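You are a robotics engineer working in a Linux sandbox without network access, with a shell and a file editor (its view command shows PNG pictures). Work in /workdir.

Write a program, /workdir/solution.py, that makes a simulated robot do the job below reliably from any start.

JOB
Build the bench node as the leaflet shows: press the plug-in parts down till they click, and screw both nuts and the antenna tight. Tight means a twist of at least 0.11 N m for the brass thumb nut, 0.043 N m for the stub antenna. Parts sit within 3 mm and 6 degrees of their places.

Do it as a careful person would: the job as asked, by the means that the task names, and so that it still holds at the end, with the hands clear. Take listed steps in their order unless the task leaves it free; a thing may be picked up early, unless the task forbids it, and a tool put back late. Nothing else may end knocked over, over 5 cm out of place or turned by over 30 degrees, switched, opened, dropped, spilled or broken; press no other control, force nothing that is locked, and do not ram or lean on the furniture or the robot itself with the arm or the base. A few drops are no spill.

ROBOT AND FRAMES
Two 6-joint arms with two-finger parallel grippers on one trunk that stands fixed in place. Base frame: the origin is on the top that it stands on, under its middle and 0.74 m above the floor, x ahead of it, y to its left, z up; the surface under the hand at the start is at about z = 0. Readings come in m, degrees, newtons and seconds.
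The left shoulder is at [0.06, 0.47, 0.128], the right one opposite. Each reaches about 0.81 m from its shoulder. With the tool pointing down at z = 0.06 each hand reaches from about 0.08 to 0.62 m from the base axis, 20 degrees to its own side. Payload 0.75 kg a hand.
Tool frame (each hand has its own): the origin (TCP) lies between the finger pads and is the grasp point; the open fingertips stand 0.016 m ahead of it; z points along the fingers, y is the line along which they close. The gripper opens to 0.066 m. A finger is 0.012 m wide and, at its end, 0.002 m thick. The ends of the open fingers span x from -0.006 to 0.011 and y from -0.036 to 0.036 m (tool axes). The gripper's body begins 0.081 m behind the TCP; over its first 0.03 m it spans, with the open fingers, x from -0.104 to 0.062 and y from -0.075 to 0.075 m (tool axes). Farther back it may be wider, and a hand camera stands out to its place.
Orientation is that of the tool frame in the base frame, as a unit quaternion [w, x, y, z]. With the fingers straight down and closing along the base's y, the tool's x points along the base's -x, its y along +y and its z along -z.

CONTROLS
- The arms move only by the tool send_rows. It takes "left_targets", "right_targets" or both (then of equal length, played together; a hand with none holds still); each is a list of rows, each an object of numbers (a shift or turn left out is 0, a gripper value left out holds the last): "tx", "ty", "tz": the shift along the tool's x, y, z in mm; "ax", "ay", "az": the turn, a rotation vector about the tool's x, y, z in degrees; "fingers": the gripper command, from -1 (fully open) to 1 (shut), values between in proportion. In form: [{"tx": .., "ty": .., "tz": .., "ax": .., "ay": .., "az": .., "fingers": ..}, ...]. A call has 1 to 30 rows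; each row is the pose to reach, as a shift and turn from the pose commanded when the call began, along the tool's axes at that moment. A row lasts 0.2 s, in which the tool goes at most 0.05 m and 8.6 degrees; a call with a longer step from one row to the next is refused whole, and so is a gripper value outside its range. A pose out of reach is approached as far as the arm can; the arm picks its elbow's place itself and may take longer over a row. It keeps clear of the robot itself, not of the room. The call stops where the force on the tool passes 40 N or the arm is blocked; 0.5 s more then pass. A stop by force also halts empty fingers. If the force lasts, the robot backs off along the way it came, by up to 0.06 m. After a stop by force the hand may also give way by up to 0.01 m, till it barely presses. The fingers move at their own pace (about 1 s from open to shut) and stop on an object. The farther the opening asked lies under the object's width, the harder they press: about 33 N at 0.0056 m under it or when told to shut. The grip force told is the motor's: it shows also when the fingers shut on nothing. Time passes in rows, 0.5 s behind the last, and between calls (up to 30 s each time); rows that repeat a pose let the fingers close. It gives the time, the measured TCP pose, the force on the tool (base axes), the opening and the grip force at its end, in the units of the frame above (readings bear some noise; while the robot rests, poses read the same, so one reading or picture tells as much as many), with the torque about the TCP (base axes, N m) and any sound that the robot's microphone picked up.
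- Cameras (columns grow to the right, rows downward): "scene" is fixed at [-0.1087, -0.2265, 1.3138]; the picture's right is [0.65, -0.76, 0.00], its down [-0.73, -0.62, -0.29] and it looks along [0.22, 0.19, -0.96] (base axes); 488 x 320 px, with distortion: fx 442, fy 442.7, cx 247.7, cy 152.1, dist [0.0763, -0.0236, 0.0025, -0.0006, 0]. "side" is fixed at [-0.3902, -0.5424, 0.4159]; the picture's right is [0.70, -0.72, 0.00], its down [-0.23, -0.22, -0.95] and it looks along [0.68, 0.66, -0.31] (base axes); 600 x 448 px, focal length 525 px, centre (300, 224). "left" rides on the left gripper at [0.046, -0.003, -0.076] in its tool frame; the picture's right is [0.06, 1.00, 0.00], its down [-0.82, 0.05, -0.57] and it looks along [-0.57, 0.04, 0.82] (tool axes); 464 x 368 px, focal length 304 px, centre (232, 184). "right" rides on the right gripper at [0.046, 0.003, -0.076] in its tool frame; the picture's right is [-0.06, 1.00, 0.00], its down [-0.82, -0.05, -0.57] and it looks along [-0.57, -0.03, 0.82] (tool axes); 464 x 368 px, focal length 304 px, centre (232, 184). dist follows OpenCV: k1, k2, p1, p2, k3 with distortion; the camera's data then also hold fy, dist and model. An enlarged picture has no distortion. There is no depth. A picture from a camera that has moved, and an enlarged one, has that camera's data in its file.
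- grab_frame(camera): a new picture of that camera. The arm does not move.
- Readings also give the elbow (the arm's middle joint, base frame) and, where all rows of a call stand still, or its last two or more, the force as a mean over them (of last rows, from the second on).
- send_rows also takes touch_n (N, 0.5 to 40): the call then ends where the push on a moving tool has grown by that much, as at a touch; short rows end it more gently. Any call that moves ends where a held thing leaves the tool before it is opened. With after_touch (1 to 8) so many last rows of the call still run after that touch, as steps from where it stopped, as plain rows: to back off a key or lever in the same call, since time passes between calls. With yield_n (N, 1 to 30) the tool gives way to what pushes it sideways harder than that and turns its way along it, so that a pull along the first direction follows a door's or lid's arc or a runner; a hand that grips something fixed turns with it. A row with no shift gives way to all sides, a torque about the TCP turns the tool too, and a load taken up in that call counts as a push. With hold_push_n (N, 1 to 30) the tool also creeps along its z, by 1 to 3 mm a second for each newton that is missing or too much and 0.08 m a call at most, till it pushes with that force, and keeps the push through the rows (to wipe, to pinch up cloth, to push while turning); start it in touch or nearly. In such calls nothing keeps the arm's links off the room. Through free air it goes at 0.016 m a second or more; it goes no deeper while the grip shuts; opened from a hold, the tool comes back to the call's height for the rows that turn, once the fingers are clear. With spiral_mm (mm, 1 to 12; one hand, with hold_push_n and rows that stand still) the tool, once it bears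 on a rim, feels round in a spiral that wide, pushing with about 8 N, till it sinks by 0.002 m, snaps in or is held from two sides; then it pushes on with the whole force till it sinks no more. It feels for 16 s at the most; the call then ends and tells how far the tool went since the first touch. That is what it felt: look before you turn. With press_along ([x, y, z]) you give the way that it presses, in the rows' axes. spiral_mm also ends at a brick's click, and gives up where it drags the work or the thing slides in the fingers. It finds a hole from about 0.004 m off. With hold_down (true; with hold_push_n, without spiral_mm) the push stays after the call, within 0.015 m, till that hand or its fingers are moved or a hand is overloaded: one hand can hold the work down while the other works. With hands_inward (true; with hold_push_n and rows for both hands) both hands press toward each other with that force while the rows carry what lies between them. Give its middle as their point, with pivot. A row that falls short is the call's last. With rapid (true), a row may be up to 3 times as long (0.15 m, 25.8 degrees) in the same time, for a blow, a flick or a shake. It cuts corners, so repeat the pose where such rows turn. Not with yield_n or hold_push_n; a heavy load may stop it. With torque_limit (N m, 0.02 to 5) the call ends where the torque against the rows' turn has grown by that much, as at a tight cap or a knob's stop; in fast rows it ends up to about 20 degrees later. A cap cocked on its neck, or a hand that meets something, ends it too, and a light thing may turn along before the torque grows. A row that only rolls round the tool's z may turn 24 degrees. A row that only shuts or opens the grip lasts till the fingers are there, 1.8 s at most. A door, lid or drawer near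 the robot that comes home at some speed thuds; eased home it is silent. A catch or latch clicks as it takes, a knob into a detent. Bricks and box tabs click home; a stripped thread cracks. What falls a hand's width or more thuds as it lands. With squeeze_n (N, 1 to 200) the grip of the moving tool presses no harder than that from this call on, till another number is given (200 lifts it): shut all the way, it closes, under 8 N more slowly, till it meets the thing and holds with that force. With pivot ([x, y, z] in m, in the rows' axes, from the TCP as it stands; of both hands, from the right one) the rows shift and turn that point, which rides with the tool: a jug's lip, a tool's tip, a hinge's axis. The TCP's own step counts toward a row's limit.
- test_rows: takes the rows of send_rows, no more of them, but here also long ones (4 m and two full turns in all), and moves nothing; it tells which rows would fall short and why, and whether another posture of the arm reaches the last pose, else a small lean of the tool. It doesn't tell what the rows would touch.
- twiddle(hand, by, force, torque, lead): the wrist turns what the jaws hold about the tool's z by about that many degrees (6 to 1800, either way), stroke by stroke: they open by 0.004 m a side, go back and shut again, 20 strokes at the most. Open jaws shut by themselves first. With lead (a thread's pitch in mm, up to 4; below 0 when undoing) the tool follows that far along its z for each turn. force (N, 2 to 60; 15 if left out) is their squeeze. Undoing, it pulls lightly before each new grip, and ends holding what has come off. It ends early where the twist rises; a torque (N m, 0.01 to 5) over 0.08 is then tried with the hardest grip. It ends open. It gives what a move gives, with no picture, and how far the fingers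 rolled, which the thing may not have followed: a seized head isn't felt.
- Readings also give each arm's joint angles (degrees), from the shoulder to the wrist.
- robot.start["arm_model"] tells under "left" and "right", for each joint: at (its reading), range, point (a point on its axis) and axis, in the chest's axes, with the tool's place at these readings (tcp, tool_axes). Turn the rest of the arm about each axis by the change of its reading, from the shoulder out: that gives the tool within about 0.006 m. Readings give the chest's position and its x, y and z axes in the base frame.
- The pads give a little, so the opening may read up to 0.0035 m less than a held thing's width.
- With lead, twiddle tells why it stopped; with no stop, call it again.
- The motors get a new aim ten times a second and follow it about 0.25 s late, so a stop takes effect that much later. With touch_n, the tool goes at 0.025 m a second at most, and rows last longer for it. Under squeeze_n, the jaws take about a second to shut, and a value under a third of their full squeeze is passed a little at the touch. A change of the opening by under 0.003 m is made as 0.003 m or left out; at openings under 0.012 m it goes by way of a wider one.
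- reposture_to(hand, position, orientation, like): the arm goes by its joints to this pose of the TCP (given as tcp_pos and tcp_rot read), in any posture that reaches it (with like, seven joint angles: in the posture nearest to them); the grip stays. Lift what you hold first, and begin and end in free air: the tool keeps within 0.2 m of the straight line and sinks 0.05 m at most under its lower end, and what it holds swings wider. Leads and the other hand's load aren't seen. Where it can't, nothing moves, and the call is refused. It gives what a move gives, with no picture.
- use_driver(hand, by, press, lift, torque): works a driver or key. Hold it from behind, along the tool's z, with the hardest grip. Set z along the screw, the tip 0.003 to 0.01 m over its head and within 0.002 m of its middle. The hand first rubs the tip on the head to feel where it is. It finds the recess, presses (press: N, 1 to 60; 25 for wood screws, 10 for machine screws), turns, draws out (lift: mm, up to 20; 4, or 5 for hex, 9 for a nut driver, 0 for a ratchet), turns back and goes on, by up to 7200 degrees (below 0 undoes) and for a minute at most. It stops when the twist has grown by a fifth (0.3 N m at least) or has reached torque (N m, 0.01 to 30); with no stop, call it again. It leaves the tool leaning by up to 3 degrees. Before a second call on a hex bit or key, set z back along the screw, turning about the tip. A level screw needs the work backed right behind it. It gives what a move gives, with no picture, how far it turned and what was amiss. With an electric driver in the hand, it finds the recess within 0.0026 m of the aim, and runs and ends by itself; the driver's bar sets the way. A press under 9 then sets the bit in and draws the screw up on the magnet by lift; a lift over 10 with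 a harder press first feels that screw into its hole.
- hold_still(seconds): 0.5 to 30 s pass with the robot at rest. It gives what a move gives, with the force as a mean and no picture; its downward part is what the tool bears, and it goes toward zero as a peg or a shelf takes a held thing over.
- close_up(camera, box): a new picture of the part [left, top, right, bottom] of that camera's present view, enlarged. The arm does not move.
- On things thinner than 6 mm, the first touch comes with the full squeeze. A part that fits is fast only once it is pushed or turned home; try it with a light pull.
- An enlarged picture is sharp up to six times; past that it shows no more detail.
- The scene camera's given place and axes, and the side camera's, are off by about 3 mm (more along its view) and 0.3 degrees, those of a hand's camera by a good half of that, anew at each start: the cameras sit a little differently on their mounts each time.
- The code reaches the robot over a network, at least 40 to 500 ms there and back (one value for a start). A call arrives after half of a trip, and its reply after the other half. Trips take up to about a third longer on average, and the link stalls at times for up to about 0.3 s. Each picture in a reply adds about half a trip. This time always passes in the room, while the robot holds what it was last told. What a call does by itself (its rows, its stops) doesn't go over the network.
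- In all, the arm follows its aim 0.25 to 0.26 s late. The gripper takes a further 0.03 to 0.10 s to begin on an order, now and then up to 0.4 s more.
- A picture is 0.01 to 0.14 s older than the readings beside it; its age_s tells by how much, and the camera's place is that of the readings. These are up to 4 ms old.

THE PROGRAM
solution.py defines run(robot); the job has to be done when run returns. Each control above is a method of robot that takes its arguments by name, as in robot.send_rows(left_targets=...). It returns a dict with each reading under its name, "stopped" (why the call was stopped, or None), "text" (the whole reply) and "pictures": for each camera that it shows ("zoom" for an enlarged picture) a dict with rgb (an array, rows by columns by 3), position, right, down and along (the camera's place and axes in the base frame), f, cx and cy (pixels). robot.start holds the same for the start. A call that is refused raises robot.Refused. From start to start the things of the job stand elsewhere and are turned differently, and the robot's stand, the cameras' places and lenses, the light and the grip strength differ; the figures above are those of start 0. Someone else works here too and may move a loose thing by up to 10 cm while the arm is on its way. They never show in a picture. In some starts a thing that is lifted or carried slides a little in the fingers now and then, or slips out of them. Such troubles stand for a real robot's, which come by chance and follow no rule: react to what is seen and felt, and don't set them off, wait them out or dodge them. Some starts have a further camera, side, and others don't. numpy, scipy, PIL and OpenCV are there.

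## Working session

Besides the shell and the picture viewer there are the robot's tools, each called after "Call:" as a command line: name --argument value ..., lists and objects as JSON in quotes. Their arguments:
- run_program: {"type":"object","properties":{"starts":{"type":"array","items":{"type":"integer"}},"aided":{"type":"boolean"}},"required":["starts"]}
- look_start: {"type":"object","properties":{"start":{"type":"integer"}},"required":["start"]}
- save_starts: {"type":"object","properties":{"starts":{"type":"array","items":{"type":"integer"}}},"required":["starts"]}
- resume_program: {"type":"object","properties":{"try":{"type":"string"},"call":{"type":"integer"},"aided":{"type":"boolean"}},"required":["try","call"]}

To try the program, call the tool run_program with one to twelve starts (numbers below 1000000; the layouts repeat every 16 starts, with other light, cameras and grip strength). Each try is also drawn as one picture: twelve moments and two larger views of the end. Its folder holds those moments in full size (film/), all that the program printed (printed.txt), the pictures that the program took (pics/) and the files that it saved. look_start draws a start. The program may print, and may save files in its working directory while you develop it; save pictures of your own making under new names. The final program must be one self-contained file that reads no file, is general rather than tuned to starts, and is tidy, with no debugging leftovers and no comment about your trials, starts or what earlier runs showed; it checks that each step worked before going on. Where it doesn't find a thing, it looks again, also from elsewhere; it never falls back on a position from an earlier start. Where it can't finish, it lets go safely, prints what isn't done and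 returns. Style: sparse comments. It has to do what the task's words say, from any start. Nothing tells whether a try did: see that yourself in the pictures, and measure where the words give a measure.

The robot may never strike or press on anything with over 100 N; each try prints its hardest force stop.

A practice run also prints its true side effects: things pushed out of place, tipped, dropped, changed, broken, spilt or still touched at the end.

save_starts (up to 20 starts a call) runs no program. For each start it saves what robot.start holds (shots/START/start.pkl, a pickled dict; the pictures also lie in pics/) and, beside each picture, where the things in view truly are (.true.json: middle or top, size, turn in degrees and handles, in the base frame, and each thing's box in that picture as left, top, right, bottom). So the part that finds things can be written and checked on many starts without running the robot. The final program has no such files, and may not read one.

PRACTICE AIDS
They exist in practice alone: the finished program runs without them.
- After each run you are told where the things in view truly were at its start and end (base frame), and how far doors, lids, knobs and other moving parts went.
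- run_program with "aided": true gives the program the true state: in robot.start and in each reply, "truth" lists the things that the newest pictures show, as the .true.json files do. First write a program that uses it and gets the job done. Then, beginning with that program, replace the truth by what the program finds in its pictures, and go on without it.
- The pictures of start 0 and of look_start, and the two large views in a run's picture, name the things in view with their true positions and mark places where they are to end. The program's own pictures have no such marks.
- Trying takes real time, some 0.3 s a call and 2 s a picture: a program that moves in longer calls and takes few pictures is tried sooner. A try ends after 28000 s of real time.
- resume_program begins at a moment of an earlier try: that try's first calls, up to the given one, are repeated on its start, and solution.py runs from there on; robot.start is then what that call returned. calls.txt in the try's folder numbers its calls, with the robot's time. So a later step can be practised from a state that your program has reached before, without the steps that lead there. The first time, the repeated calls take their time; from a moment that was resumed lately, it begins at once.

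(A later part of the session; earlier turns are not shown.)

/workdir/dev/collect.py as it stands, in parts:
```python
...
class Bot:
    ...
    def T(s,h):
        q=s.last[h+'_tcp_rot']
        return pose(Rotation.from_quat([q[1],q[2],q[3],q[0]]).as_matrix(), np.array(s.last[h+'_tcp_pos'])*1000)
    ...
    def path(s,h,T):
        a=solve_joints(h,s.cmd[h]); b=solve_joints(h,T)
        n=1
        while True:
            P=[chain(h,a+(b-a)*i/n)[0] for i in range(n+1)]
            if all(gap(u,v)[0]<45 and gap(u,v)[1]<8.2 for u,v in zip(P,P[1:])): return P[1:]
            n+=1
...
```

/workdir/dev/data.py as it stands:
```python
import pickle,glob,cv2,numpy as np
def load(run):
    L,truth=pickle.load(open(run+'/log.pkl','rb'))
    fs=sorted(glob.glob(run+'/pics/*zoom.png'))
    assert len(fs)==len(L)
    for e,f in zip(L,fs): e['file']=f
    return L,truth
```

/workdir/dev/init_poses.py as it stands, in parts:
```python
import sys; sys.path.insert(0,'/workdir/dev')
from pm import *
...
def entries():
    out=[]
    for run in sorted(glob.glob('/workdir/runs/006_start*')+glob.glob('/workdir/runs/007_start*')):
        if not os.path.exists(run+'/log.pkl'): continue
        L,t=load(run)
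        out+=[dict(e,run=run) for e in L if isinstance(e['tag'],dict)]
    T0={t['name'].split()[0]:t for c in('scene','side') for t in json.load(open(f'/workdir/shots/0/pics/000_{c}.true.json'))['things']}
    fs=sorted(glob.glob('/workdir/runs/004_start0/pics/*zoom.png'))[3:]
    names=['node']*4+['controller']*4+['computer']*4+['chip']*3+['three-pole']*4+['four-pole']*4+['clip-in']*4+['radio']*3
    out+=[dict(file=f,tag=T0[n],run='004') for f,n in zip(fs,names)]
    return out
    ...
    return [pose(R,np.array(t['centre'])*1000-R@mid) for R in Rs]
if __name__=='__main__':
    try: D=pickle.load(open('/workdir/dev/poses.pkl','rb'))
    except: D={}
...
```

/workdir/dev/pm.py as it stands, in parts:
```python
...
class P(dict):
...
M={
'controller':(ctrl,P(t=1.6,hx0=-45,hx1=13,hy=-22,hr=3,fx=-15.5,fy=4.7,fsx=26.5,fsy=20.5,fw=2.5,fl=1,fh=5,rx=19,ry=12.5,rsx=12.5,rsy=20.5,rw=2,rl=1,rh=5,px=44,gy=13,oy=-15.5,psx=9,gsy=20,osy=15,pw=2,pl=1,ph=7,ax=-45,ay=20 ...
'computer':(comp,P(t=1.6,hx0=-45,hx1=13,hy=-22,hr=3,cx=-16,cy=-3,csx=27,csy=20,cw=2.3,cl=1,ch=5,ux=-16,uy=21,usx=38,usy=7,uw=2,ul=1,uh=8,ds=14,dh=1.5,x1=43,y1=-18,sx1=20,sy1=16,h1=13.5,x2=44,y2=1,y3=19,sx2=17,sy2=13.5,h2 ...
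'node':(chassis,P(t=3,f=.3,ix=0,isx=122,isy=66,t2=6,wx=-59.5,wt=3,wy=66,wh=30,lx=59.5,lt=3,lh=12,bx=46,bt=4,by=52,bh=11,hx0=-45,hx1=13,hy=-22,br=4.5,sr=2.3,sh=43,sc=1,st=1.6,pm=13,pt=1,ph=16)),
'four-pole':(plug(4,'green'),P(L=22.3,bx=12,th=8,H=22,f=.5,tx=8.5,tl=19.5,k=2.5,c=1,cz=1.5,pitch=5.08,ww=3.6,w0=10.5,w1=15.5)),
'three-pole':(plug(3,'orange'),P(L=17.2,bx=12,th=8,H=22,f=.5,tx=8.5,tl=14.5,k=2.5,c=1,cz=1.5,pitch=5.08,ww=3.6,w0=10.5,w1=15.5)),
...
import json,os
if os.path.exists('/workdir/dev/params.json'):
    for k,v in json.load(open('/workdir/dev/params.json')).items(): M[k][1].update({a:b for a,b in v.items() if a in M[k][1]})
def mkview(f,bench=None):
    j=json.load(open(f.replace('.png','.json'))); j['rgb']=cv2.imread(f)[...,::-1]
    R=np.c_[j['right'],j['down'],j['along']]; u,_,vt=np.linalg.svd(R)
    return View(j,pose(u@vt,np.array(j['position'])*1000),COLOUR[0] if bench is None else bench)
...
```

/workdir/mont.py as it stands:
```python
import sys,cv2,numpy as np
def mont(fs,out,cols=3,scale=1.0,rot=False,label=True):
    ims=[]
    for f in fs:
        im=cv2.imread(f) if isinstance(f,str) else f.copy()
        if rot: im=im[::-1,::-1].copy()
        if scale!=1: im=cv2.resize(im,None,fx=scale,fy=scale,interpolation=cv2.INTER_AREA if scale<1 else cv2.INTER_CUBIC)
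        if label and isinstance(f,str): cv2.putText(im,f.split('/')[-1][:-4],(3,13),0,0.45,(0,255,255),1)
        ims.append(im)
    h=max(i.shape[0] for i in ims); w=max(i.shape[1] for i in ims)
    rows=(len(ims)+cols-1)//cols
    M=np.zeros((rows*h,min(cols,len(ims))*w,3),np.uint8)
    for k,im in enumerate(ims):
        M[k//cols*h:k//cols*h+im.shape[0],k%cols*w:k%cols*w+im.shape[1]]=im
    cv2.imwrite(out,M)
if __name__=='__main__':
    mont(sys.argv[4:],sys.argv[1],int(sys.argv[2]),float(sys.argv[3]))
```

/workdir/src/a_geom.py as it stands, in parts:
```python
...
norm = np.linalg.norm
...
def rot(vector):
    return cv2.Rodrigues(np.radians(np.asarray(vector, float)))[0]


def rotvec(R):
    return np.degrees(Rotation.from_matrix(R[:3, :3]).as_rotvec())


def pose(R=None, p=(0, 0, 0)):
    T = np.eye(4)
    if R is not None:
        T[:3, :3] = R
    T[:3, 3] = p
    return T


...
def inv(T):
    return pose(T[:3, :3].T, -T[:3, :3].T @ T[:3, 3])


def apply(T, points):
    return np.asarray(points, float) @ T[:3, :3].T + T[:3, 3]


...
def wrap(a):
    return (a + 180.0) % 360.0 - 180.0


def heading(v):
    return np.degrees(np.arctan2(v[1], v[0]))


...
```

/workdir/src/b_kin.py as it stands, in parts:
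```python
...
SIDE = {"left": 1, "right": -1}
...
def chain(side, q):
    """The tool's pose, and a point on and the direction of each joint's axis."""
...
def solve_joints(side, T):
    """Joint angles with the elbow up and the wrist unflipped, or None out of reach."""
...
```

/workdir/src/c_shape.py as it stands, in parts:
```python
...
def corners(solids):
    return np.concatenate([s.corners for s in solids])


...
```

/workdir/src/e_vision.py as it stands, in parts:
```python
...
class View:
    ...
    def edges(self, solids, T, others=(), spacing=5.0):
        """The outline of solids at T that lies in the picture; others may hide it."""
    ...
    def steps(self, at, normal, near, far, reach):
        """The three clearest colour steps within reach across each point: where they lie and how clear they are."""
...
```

View /tmp/controller.png

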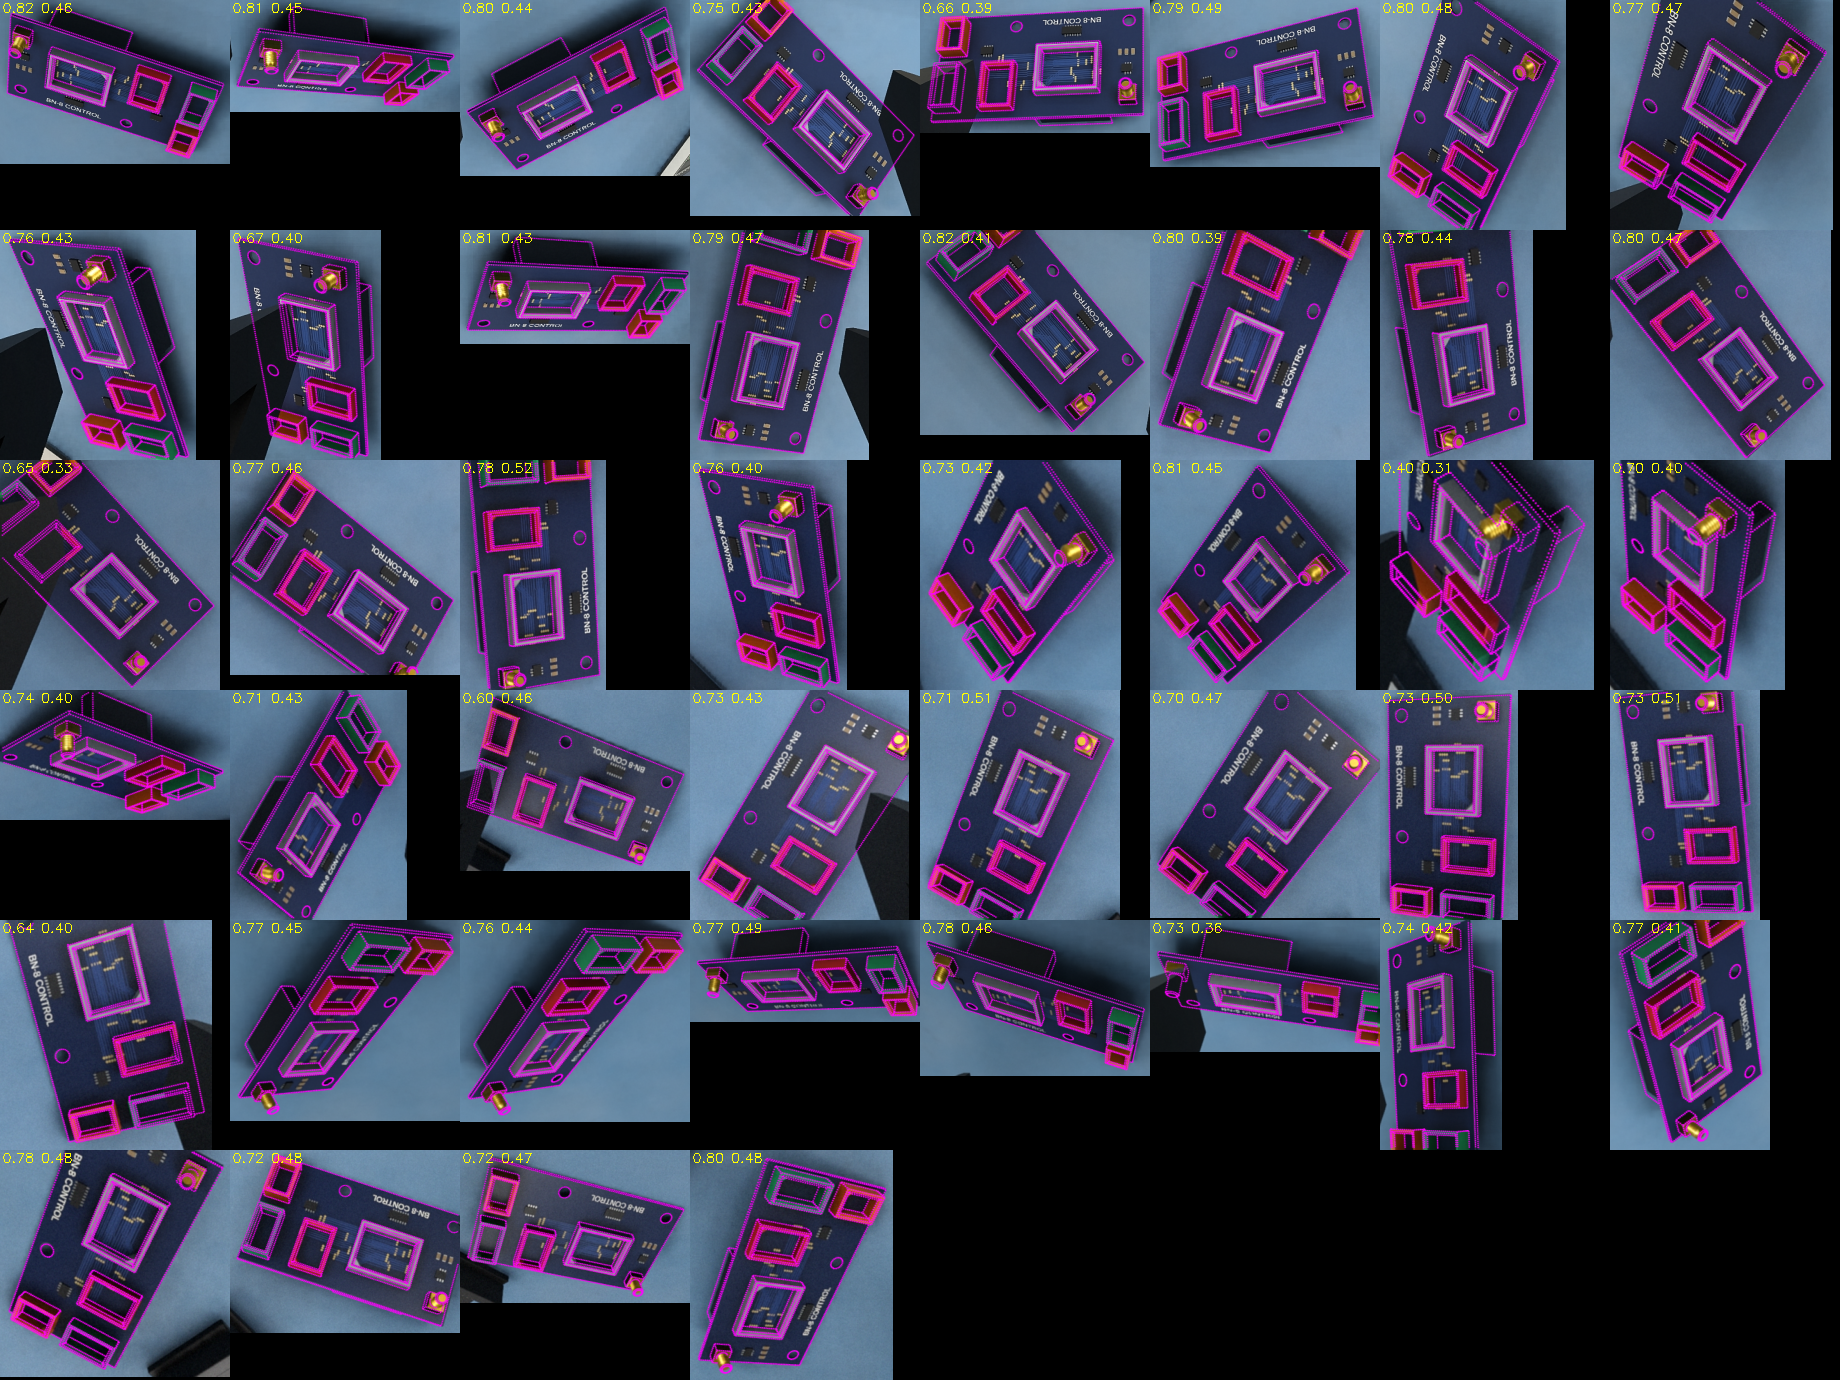

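```bash
cd /workdir; cat > dev/bundle.py <<'E'
import sys; sys.path.insert(0,'/workdir/dev')
from pm import *
import pickle
from mont import mont
def edge_table(S):
    E=np.concatenate([s.edges for s in S]); sid=np.concatenate([[i]*len(s.edges) for i,s in enumerate(S)]); return E,sid
def refine(name,views,Ts,fixed=(),iters=5,reaches=(6,5,4,3,3),others=None,sig=1.5,loose=None):
    fn,p=M[name]; keys=[k for k in p if k not in fixed]; p0=dict(p)
    for it in range(iters):
        S=fn(p); E,sid=edge_table(S); D=[]
        for k in keys:
            q=P(p); q[k]+=0.004; E2,s2=edge_table(fn(q)); d=np.zeros((len(E),2,3))
            for i in np.unique(sid):
                a=np.flatnonzero(sid==i); b=E2[s2==i]
                if len(b)==len(a) and np.allclose(b[:,:6],E[a,:6]): continue
                b=np.r_[b[:,:6],b[:,[3,4,5,0,1,2]]]
                m=np.abs(E[a,None,:6]-b[None]).sum(2); j=m.argmin(1)
                d[a]=np.where((m.min(1)<0.1)[:,None],(b[j]-E[a,:6])/0.004,0).reshape(-1,2,3)
            D.append(d)
        D=np.array(D); n=len(keys)
        H=np.eye(n)/sig**2; g=np.array([p0[k]-p[k] for k in keys])/sig**2; sup=[]
        for vi,v in enumerate(views):
            oth=others[vi] if others else ()
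            f=fit([v],S,Ts[vi],(reaches[it],3),oth,loose=loose or (10,10,10,6,6,6)); T=Ts[vi]=f.T; sup.append(f.support)
            pts,at,nr,w,a,b=v.edges(S,T,oth,3); off,cl=v.steps(at,nr,a,b,reaches[it])
            wd=reaches[it]*0.45
            merit=cl/(1+(off/wd)**2)**2; j=merit.argmax(1); r=np.arange(len(j)); off=off[r,j]; w=w*merit[r,j]/3
            A=E[:,:3];B=E[:,3:6]-A
            t=np.clip(((pts[:,None]-A)*B).sum(2)/(B*B).sum(1),0,1)
            e=norm(pts[:,None]-A-t[...,None]*B,axis=2).argmin(1); t=t[r,e][:,None]
            Pw=apply(T,pts); dep=apply(inv(v.T),Pw)[:,2:]
            pull=np.c_[nr*v.f,-(nr*(at-v.centre)).sum(1)]/dep@v.T[:3,:3].T
            Jp=np.c_[pull,np.radians(np.cross(Pw-T[:3,3],pull))]
            Jk=((D[:,e,0]*(1-t)+D[:,e,1]*t)*(pull@T[:3,:3])).sum(2).T
            Hpp=(Jp.T*w)@Jp+np.diag(1/np.square(loose or (10,10,10,6,6,6.))); Hkp=(Jk.T*w)@Jp
            H+=(Jk.T*w)@Jk-Hkp@np.linalg.solve(Hpp,Hkp.T); g+=(Jk.T*w)@off-Hkp@np.linalg.solve(Hpp,(Jp.T*w)@off)
        d=np.clip(np.linalg.solve(H,g)*1.3,-1,1); sd=np.sqrt(np.diag(np.linalg.inv(H)))
        for k,x in zip(keys,d): p[k]=float(p[k]+x)
        for k in p:
            if k in('fl','rl','pl','cl','ul','c','ac','sc'): p[k]=max(p[k],0.15)
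    print(name,len(views),'support',np.round(np.median(sup),2),' '.join(f'{k}={p[k]:.2f}'+('?' if s>0.12 else '') for k,s in zip(keys,sd)))
    try: J=json.load(open('/workdir/dev/params.json'))
    except: J={}
    J[name]=dict(p); json.dump(J,open('/workdir/dev/params.json','w'))
    return Ts
FIX={'node':('f',),'four-pole':('f','H'),'three-pole':('f','H'),'radio':('f','sy','lh'),'clip-in':('f','s','H'),'chip':('sx','H'),'nylon':('r',),'brass':('r','H'),'stub':('H','r')}
if __name__=='__main__':
    D=pickle.load(open('/workdir/dev/poses.pkl','rb'))
    for name in sys.argv[1:]:
        fs=[f for f,(n,T,s) in D.items() if n==name]; med=np.median([D[f][2] for f in fs]); fs=[f for f in fs if D[f][2]>0.8*med]
        Ts=refine(name,[mkview(f) for f in fs],[D[f][1] for f in fs],FIX.get(name,()))
E
python3 dev/bundle.py controller; python3 dev/init_poses.py computer node four-pole three-pole radio clip-in chip nylon brass stub; python3 - <<'E'
import cv2,numpy as np
ims=[cv2.imread(f'/tmp/{n}.png')[:230*k] for n,k in(('computer',1),('node',2),('four-pole',1),('three-pole',1),('radio',1),('clip-in',1),('chip',1))]
W=max(i.shape[1] for i in ims)
cv2.imwrite('/tmp/m.png',np.concatenate([np.pad(i,((0,0),(0,W-i.shape[1]),(0,0))) for i in ims]))
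E
```

```text
controller 42 support 0.82 t=1.29 hx0=-45.05 hx1=13.00 hy=-21.96 hr=2.98 fx=-14.93 fy=4.85 fsx=26.48 fsy=20.45 fw=2.28 fl=0.99 fh=5.05 rx=19.16 ry=12.91 rsx=12.37 rsy=20.40 rw=1.94 rl=1.08 rh=5.19 px=44.16 gy=12.85 oy=-15.11 psx=9.37 gsy=20.46 osy=15.38 pw=1.85 pl=1.04 ph=7.01 ax=-45.00 ay=19.79 ab=7.76 ah=4.59 ar=2.08 at=11.99 ac=0.15 ux=-15.96 uy=20.75 usx=36.11 usy=5.94? uz=-18.83
computer 46 3.2521982192993164
node 42 2.9055213928222656
four-pole 8 1.1363089084625244
three-pole 8 0.8412621021270752
radio 7 0.351229190826416
clip-in 7 0.6886348724365234
chip 6 0.38969969749450684
nylon 5 0.2380232810974121
brass 7 0.41503238677978516
stub 3 0.15142369270324707
```

View /tmp/m.png

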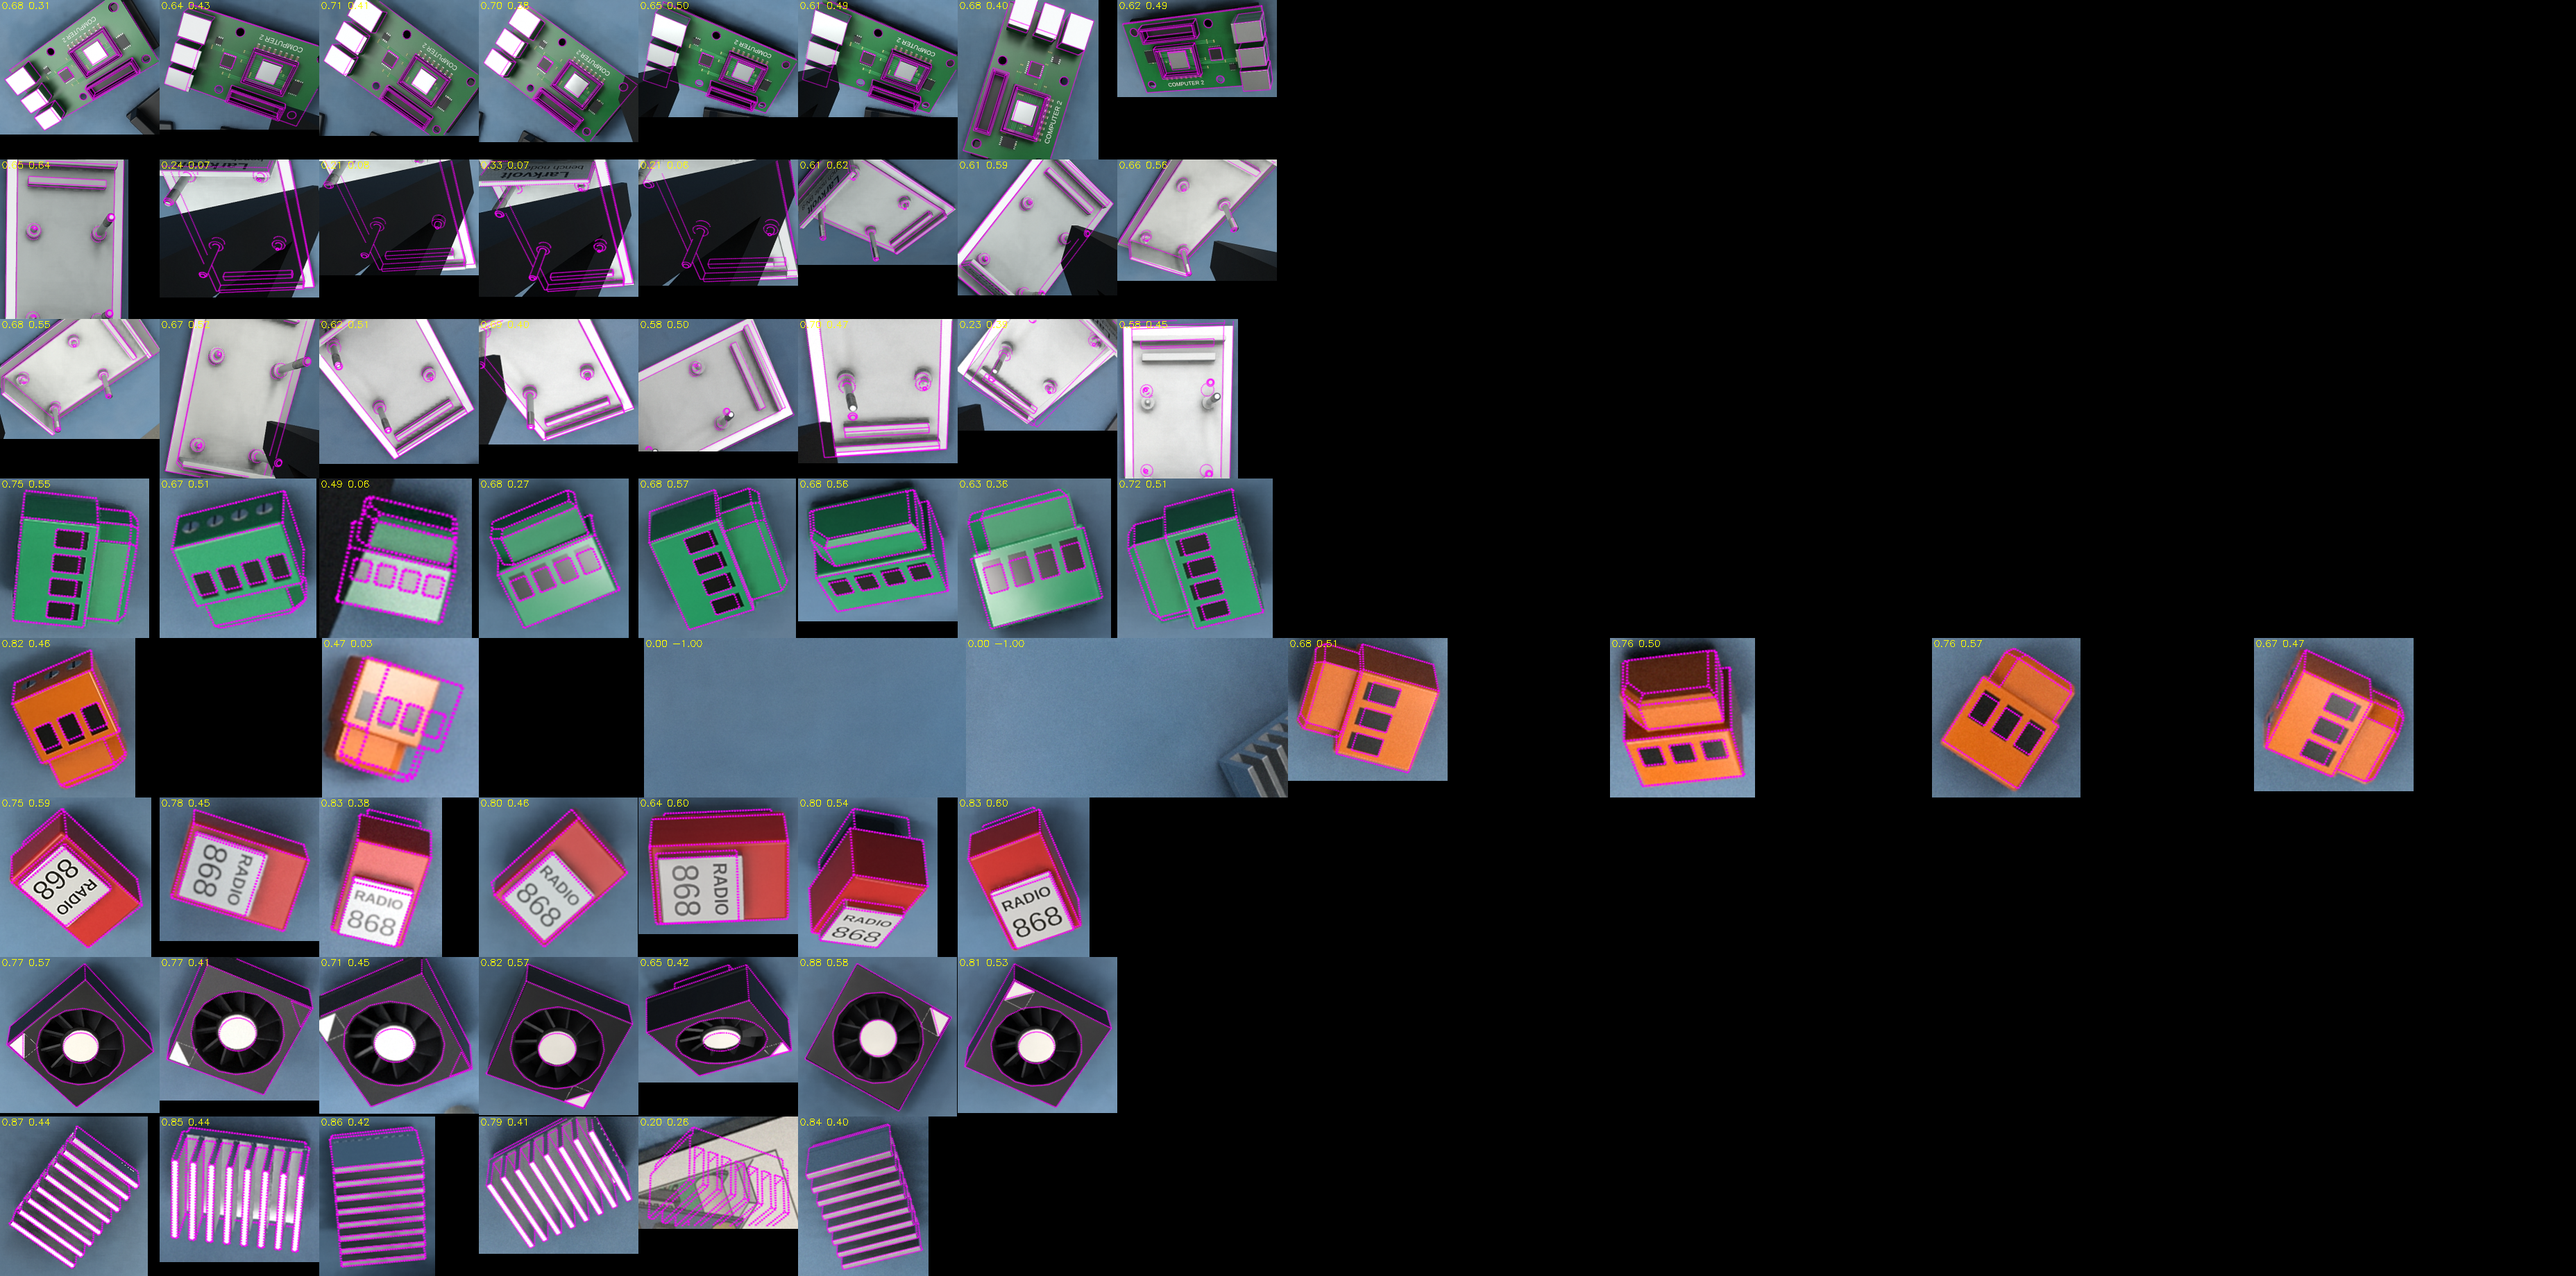

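```bash
cd /workdir; python3 dev/bundle.py computer node four-pole three-pole radio clip-in chip nylon brass stub >/dev/null; python3 dev/init_poses.py controller computer node four-pole three-pole radio clip-in chip nylon brass stub >/dev/null; python3 dev/bundle.py controller computer node four-pole three-pole radio clip-in chip nylon brass stub; python3 dev/init_poses.py controller computer node > /dev/null
cat > dev/kinid.py <<'E'
import sys; sys.path.insert(0,'/workdir/dev')
from pm import *
from data import load
import pickle,glob
from scipy.optimize import least_squares
np.set_printoptions(precision=2,suppress=True,linewidth=220)
D=pickle.load(open('/workdir/dev/poses.pkl','rb'))
def Tread(h,r):
    q=r[h+'_tcp_rot']
    return pose(Rotation.from_quat([q[1],q[2],q[3],q[0]]).as_matrix(), np.array(r[h+'_tcp_pos'])*1000)
def gravity(h,q):
    T,P,A=chain(h,q); m=[0,0.8,0.35,0.4,0.2,0.6]
    c=[P[0],(P[1]+P[2])/2,(P[2]+P[3])/2,(P[3]+P[4])/2,(P[4]+P[5])/2,apply(T,(-10,0,-90))]
    return np.array([sum(A[j]@np.cross(c[k]-P[j],-Z*9.81*m[k]) for k in range(j,6)) for j in range(6)])/1000
def samples(run,h):
    L,t=load(run); out=[]
    for e in L:
        if e['cam']!=h or not isinstance(e['tag'],dict) or e['tag']['size'][0]<.1: continue
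        f='/workdir/'+e['file'] if not e['file'].startswith('/') else e['file']
        n,T,s=D[f]
        if s<{'node':.6,'computer':.65,'controller':.7}[n]: continue
        v=mkview(f); Tt=Tread(h,e['read']); q=solve_joints(h,Tt)
        out.append(dict(n=n,q=q,cam=inv(Tt)@v.T,rel=inv(v.T)@T,T=T,tag=e['tag'],g=gravity(h,q),e=solve_joints(h,e['cmd'])-q))
    return out
if __name__=='__main__':
  for run in sorted(glob.glob('/workdir/runs/006_start*')):
    if not os.path.exists(run+'/log.pkl'): continue
    for h in SIDE:
        S=samples(run,h); names=sorted({s['n'] for s in S})
        O={n:[s for s in S if s['n']==n][0] for n in names}
        cen={n:(corners(M[n][0](M[n][1])).min(0)+corners(M[n][0](M[n][1])).max(0))/2 for n in names}
        for mode in ('off','off+he','off+flex','off+flex+he','off+flex+he+play'):
            def res(x):
                r=[]; he=pose(rot(x[15:18]),x[12:15])
                ob={n:pose(rot(x[24+6*i+3:24+6*i+6])@O[n]['T'][:3,:3],x[24+6*i:24+6*i+3]+O[n]['T'][:3,3]) for i,n in enumerate(names)}
                for s in S:
                    T=chain(h,s['q']+x[:6]+x[6:12]*s['g']+x[18:24]*np.tanh(s['g']/0.05))[0]@s['cam']@he@s['rel']; U=ob[s['n']]
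                    r+=list((T[:3,3]-U[:3,3])/1.0)+list(rotvec(T@inv(U))/0.3)
                for n in names:
                    r+=list((apply(ob[n],cen[n])-np.array(O[n]['tag']['centre'])*1000)/0.5)
                    if n!='controller': r+=list(ob[n][:2,2]/0.002)+[wrap(heading(ob[n][:,0])-O[n]['tag']['yaw'])/0.4]
                return np.r_[r,x[:6]/10,x[6:12]/(2 if 'flex' in mode else 1e-4),x[12:18]/(np.array([3,3,3,3,3,3]) if 'he' in mode else 1e-4),x[18:24]/(2 if 'play' in mode else 1e-4)]
            o=least_squares(res,np.zeros(24+6*len(names)),loss='soft_l1'); r=o.fun[:6*len(S)].reshape(-1,6)
            print(run[-8:],h,len(S),mode.ljust(17),'pos %.2f ang %.2f'%(np.median(norm(r[:,:3],axis=1)),np.median(norm(r[:,3:],axis=1))*.3),'off',o.x[:6],*(['flex',o.x[6:12]] if 'flex' in mode else []),*(['he',o.x[12:18]] if 'he' in mode else []),*(['play',o.x[18:24]] if 'play' in mode else []))
E
python3 dev/kinid.py
```

```text
controller 41 support 0.83 t=1.29 hx0=-45.06 hx1=13.00 hy=-21.95 hr=2.98 fx=-14.93 fy=4.85 fsx=26.48 fsy=20.45 fw=2.28 fl=0.99 fh=5.05 rx=19.16 ry=12.91 rsx=12.37 rsy=20.40 rw=1.94 rl=1.09 rh=5.20 px=44.15 gy=12.85 oy=-15.11 psx=9.38 gsy=20.47 osy=15.38 pw=1.85 pl=1.04 ph=7.01 ax=-45.00 ay=19.77 ab=7.76 ah=4.60 ar=2.06 at=11.95 ac=0.15 ux=-15.96 uy=20.74 usx=36.11 usy=5.95? uz=-18.83
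computer 36 support 0.74 t=0.32 hx0=-44.94 hx1=12.93 hy=-21.96 hr=3.00 cx=-16.05 cy=-2.04 csx=28.68 csy=20.62 cw=1.91 cl=0.79 ch=4.58 ux=-16.03 uy=20.93 usx=36.92 usy=6.96 uw=1.86 ul=0.94 uh=8.92 ds=13.89 dh=1.65 x1=42.82 y1=-17.89 sx1=19.68 sy1=15.55 h1=13.32 x2=43.50 y2=1.02 y3=18.92 sx2=18.30 sy2=13.65 h2=15.37 ix=13.84 iy=-0.43 isz=9.41 ih=1.38
node 26 support 0.69 t=2.78 ix=-0.65? isx=120.89? isy=66.75 t2=5.67 wx=-59.79 wt=2.21 wy=66.90? wh=28.84? lx=58.15 lt=4.37 lh=11.23 bx=45.23 bt=4.79 by=52.29? bh=10.39 hx0=-45.15 hx1=13.32 hy=-22.31 br=4.81 sr=2.20 sh=41.37? sc=0.96? st=1.48 pm=13.47? pt=0.84 ph=15.13?
four-pole 7 support 0.83 L=21.52 bx=11.97 th=7.54 tx=8.84 tl=19.80 k=2.95 c=0.84 cz=1.19 pitch=4.94 ww=3.37 w0=9.41 w1=15.32
three-pole 5 support 0.91 L=16.55 bx=12.21? th=7.33 tx=9.11 tl=14.85 k=2.94 c=0.86 cz=1.16 pitch=4.93 ww=3.31 w0=9.44 w1=15.29
radio 7 support 0.88 sx=15.96 th=5.17 H=17.28 ly=-3.29 lx=12.98 ls=14.46 tx=11.25? ty=19.44?
clip-in 7 support 0.95 th=5.52 hr=6.22? hz=-1.00? m=7.46 mi=0.65 tx=23.68? ty=20.07? r=14.65
chip 5 support 0.9 sy=20.32 th=0.59? bh=3.89? tx=26.06? ty=19.86? pitch=3.88 ft=1.40
nylon 5 support 0.94 H=19.52? hr=2.65
brass 7 support 0.92 th=7.26 br=5.27? hr=2.65
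stub 3 support 0.74 th=7.89? r1=5.99 r2=4.74? r3=3.21 c=2.86?
_start11 left 16 off               pos 1.45 ang 0.27 off [-0.15  0.39 -0.23  0.03 -0.56  1.39]
_start11 left 16 off+he            pos 0.78 ang 0.27 off [-0.27  0.06  0.13  0.17 -0.64  0.22] he [-0.48 -1.5   0.97  0.01 -0.47  0.12]
_start11 left 16 off+flex          pos 1.28 ang 0.27 off [-0.17  0.1   0.65  0.06 -0.72  1.4 ] flex [ 0.    0.02 -0.15 -0.29 -0.3  -0.13]
_start11 left 16 off+flex+he       pos 0.66 ang 0.26 off [-0.28 -0.2   0.28  0.17 -0.59  0.19] flex [ 0.    0.02 -0.01  0.2  -0.34 -0.3 ] he [-0.54 -1.59  1.34 -0.01 -0.48  0.1 ]
_start11 left 16 off+flex+he+play  pos 0.66 ang 0.26 off [-0.28 -0.24  0.35  0.17 -0.63  0.19] flex [ 0.    0.02 -0.02  0.13 -0.41 -0.01] he [-0.53 -1.6   1.36 -0.01 -0.48  0.1 ] play [-0.   -0.01  0.01  0.02  0.03 -0.25]
_start11 right 16 off               pos 1.92 ang 0.23 off [-0.76  0.22  0.05  1.22  0.42  1.  ]
_start11 right 16 off+he            pos 1.08 ang 0.26 off [-0.75  0.11  0.21  1.22  0.36 -0.19] he [-0.83 -0.43  0.17 -0.11 -0.55  0.66]
_start11 right 16 off+flex          pos 1.84 ang 0.21 off [-0.74 -0.53  1.8   1.19  0.32  1.02] flex [-0.    0.09 -0.43 -0.02  0.79 -0.34]
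_start11 right 16 off+flex+he       pos 0.92 ang 0.24 off [-0.75 -0.51  1.71  1.2   0.32 -0.28] flex [-0.    0.08 -0.38  0.07  0.5  -0.33] he [-0.84 -0.42  0.21 -0.09 -0.59  0.76]
_start11 right 16 off+flex+he+play  pos 1.06 ang 0.21 off [-0.76 -0.48  1.88  1.2   0.31 -0.35] flex [-0.    0.08 -0.45  0.93  0.32 -0.02] he [-0.75 -0.41  0.29 -0.12 -0.58  0.78] play [ 0.   -0.02  0.07 -0.18  0.06 -0.35]
6_start2 left 13 off               pos 1.73 ang 0.31 off [-0.88  0.14  0.71  0.27 -2.66 -5.55]
6_start2 left 13 off+he            pos 1.64 ang 0.22 off [-0.8  -0.12  0.68  0.29 -2.6  -6.17] he [-0.57  0.03  2.43  0.01 -0.31 -0.  ]
6_start2 left 13 off+flex          pos 1.59 ang 0.32 off [-0.93  0.31  6.71  0.31 -2.5  -5.57] flex [ 0.   -0.02 -1.65  0.21  0.57  0.11]
6_start2 left 13 off+flex+he       pos 1.23 ang 0.16 off [-0.87 -0.13  5.69  0.38 -2.38 -6.2 ] flex [ 0.   -0.01 -1.4   0.88  1.09  0.2 ] he [-0.68 -0.82  3.4  -0.01 -0.22 -0.09]
6_start2 left 13 off+flex+he+play  pos 1.21 ang 0.17 off [-0.86 -0.05  5.83  0.37 -2.36 -6.22] flex [-0.   -0.01 -1.5   1.12  0.45  0.01] he [-0.65 -0.77  3.38 -0.01 -0.25 -0.06] play [-0.   -0.    0.2  -0.05  0.12  0.28]
6_start2 right 6 off               pos 0.88 ang 0.22 off [ 2.1   0.88 -1.07 -6.27 -0.36 -2.87]
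6_start2 right 6 off+he            pos 0.44 ang 0.24 off [ 2.17  1.   -1.32 -6.37 -0.19 -2.59] he [-0.14 -1.39 -0.49 -0.1   0.12 -0.12]
6_start2 right 6 off+flex          pos 0.65 ang 0.23 off [ 2.15  1.95 -2.12 -6.37 -0.24 -2.79] flex [ 0.   -0.11  0.19  0.21  0.29  0.27]
6_start2 right 6 off+flex+he       pos 0.32 ang 0.24 off [ 2.19  1.91 -1.45 -6.43 -0.11 -2.57] flex [ 0.   -0.08 -0.01 -0.16 -0.14  0.33] he [-0.14 -0.92 -1.29 -0.11  0.1  -0.12]
6_start2 right 6 off+flex+he+play  pos 0.42 ang 0.22 off [ 2.16  1.85 -1.32 -6.32 -0.02 -2.5 ] flex [-0.   -0.08 -0.07  0.23 -0.18  0.02] he [-0.06 -0.96 -1.36 -0.12  0.14 -0.12] play [-0.    0.07 -0.05 -0.16 -0.    0.34]
6_start8 left 14 off               pos 2.84 ang 0.20 off [ 0.98  0.83 -1.13 -0.33  3.37  3.37]
6_start8 left 14 off+he            pos 1.09 ang 0.22 off [ 0.92  0.48 -1.25 -0.09  3.6   2.91] he [-0.62 -0.29  4.22 -0.2  -0.12  0.35]
6_start8 left 14 off+flex          pos 2.00 ang 0.25 off [ 1.19  2.87 -2.43 -0.56  3.59  3.56] flex [ 0.   -0.29  0.25 -0.35  1.14  0.03]
6_start8 left 14 off+flex+he       pos 0.91 ang 0.30 off [ 1.09  2.26 -1.05 -0.3   4.01  2.81] flex [ 0.   -0.24 -0.21  0.21  1.45  0.27] he [-0.81 -0.89  4.56 -0.22 -0.13  0.6 ]
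6_start8 left 14 off+flex+he+play  pos 0.97 ang 0.28 off [ 1.14  2.22 -0.71 -0.36  3.98  2.71] flex [ 0.   -0.25 -0.3   0.27  2.97  0.03] he [-0.89 -0.82  4.49 -0.18 -0.19  0.65] play [-0.    0.09 -0.03 -0.02 -0.21  0.57]
6_start8 right 18 off               pos 1.21 ang 0.28 off [ 1.79  0.   -0.4  -3.27 -1.28  6.49]
6_start8 right 18 off+he            pos 0.88 ang 0.21 off [ 1.81  0.42 -0.79 -3.26 -1.2   5.95] he [-0.25 -0.16 -2.8  -0.05 -0.21  0.58]
6_start8 right 18 off+flex          pos 1.46 ang 0.26 off [ 1.79 -0.48 -1.06 -3.24 -1.19  6.45] flex [-0.    0.06  0.16  0.5   0.04  0.02]
6_start8 right 18 off+flex+he       pos 0.79 ang 0.18 off [ 1.79  0.08 -0.6  -3.22 -1.21  5.88] flex [ 0.    0.03 -0.02  0.09 -0.14  0.21] he [-0.18 -0.31 -2.44 -0.03 -0.25  0.62]
6_start8 right 18 off+flex+he+play  pos 0.77 ang 0.17 off [ 1.77  0.04 -0.92 -3.19 -1.38  5.83] flex [-0.    0.03  0.07 -0.17 -0.59  0.01] he [-0.16 -0.45 -2.35 -0.03 -0.27  0.63] play [ 0.    0.   -0.04  0.07  0.3   0.16]
```

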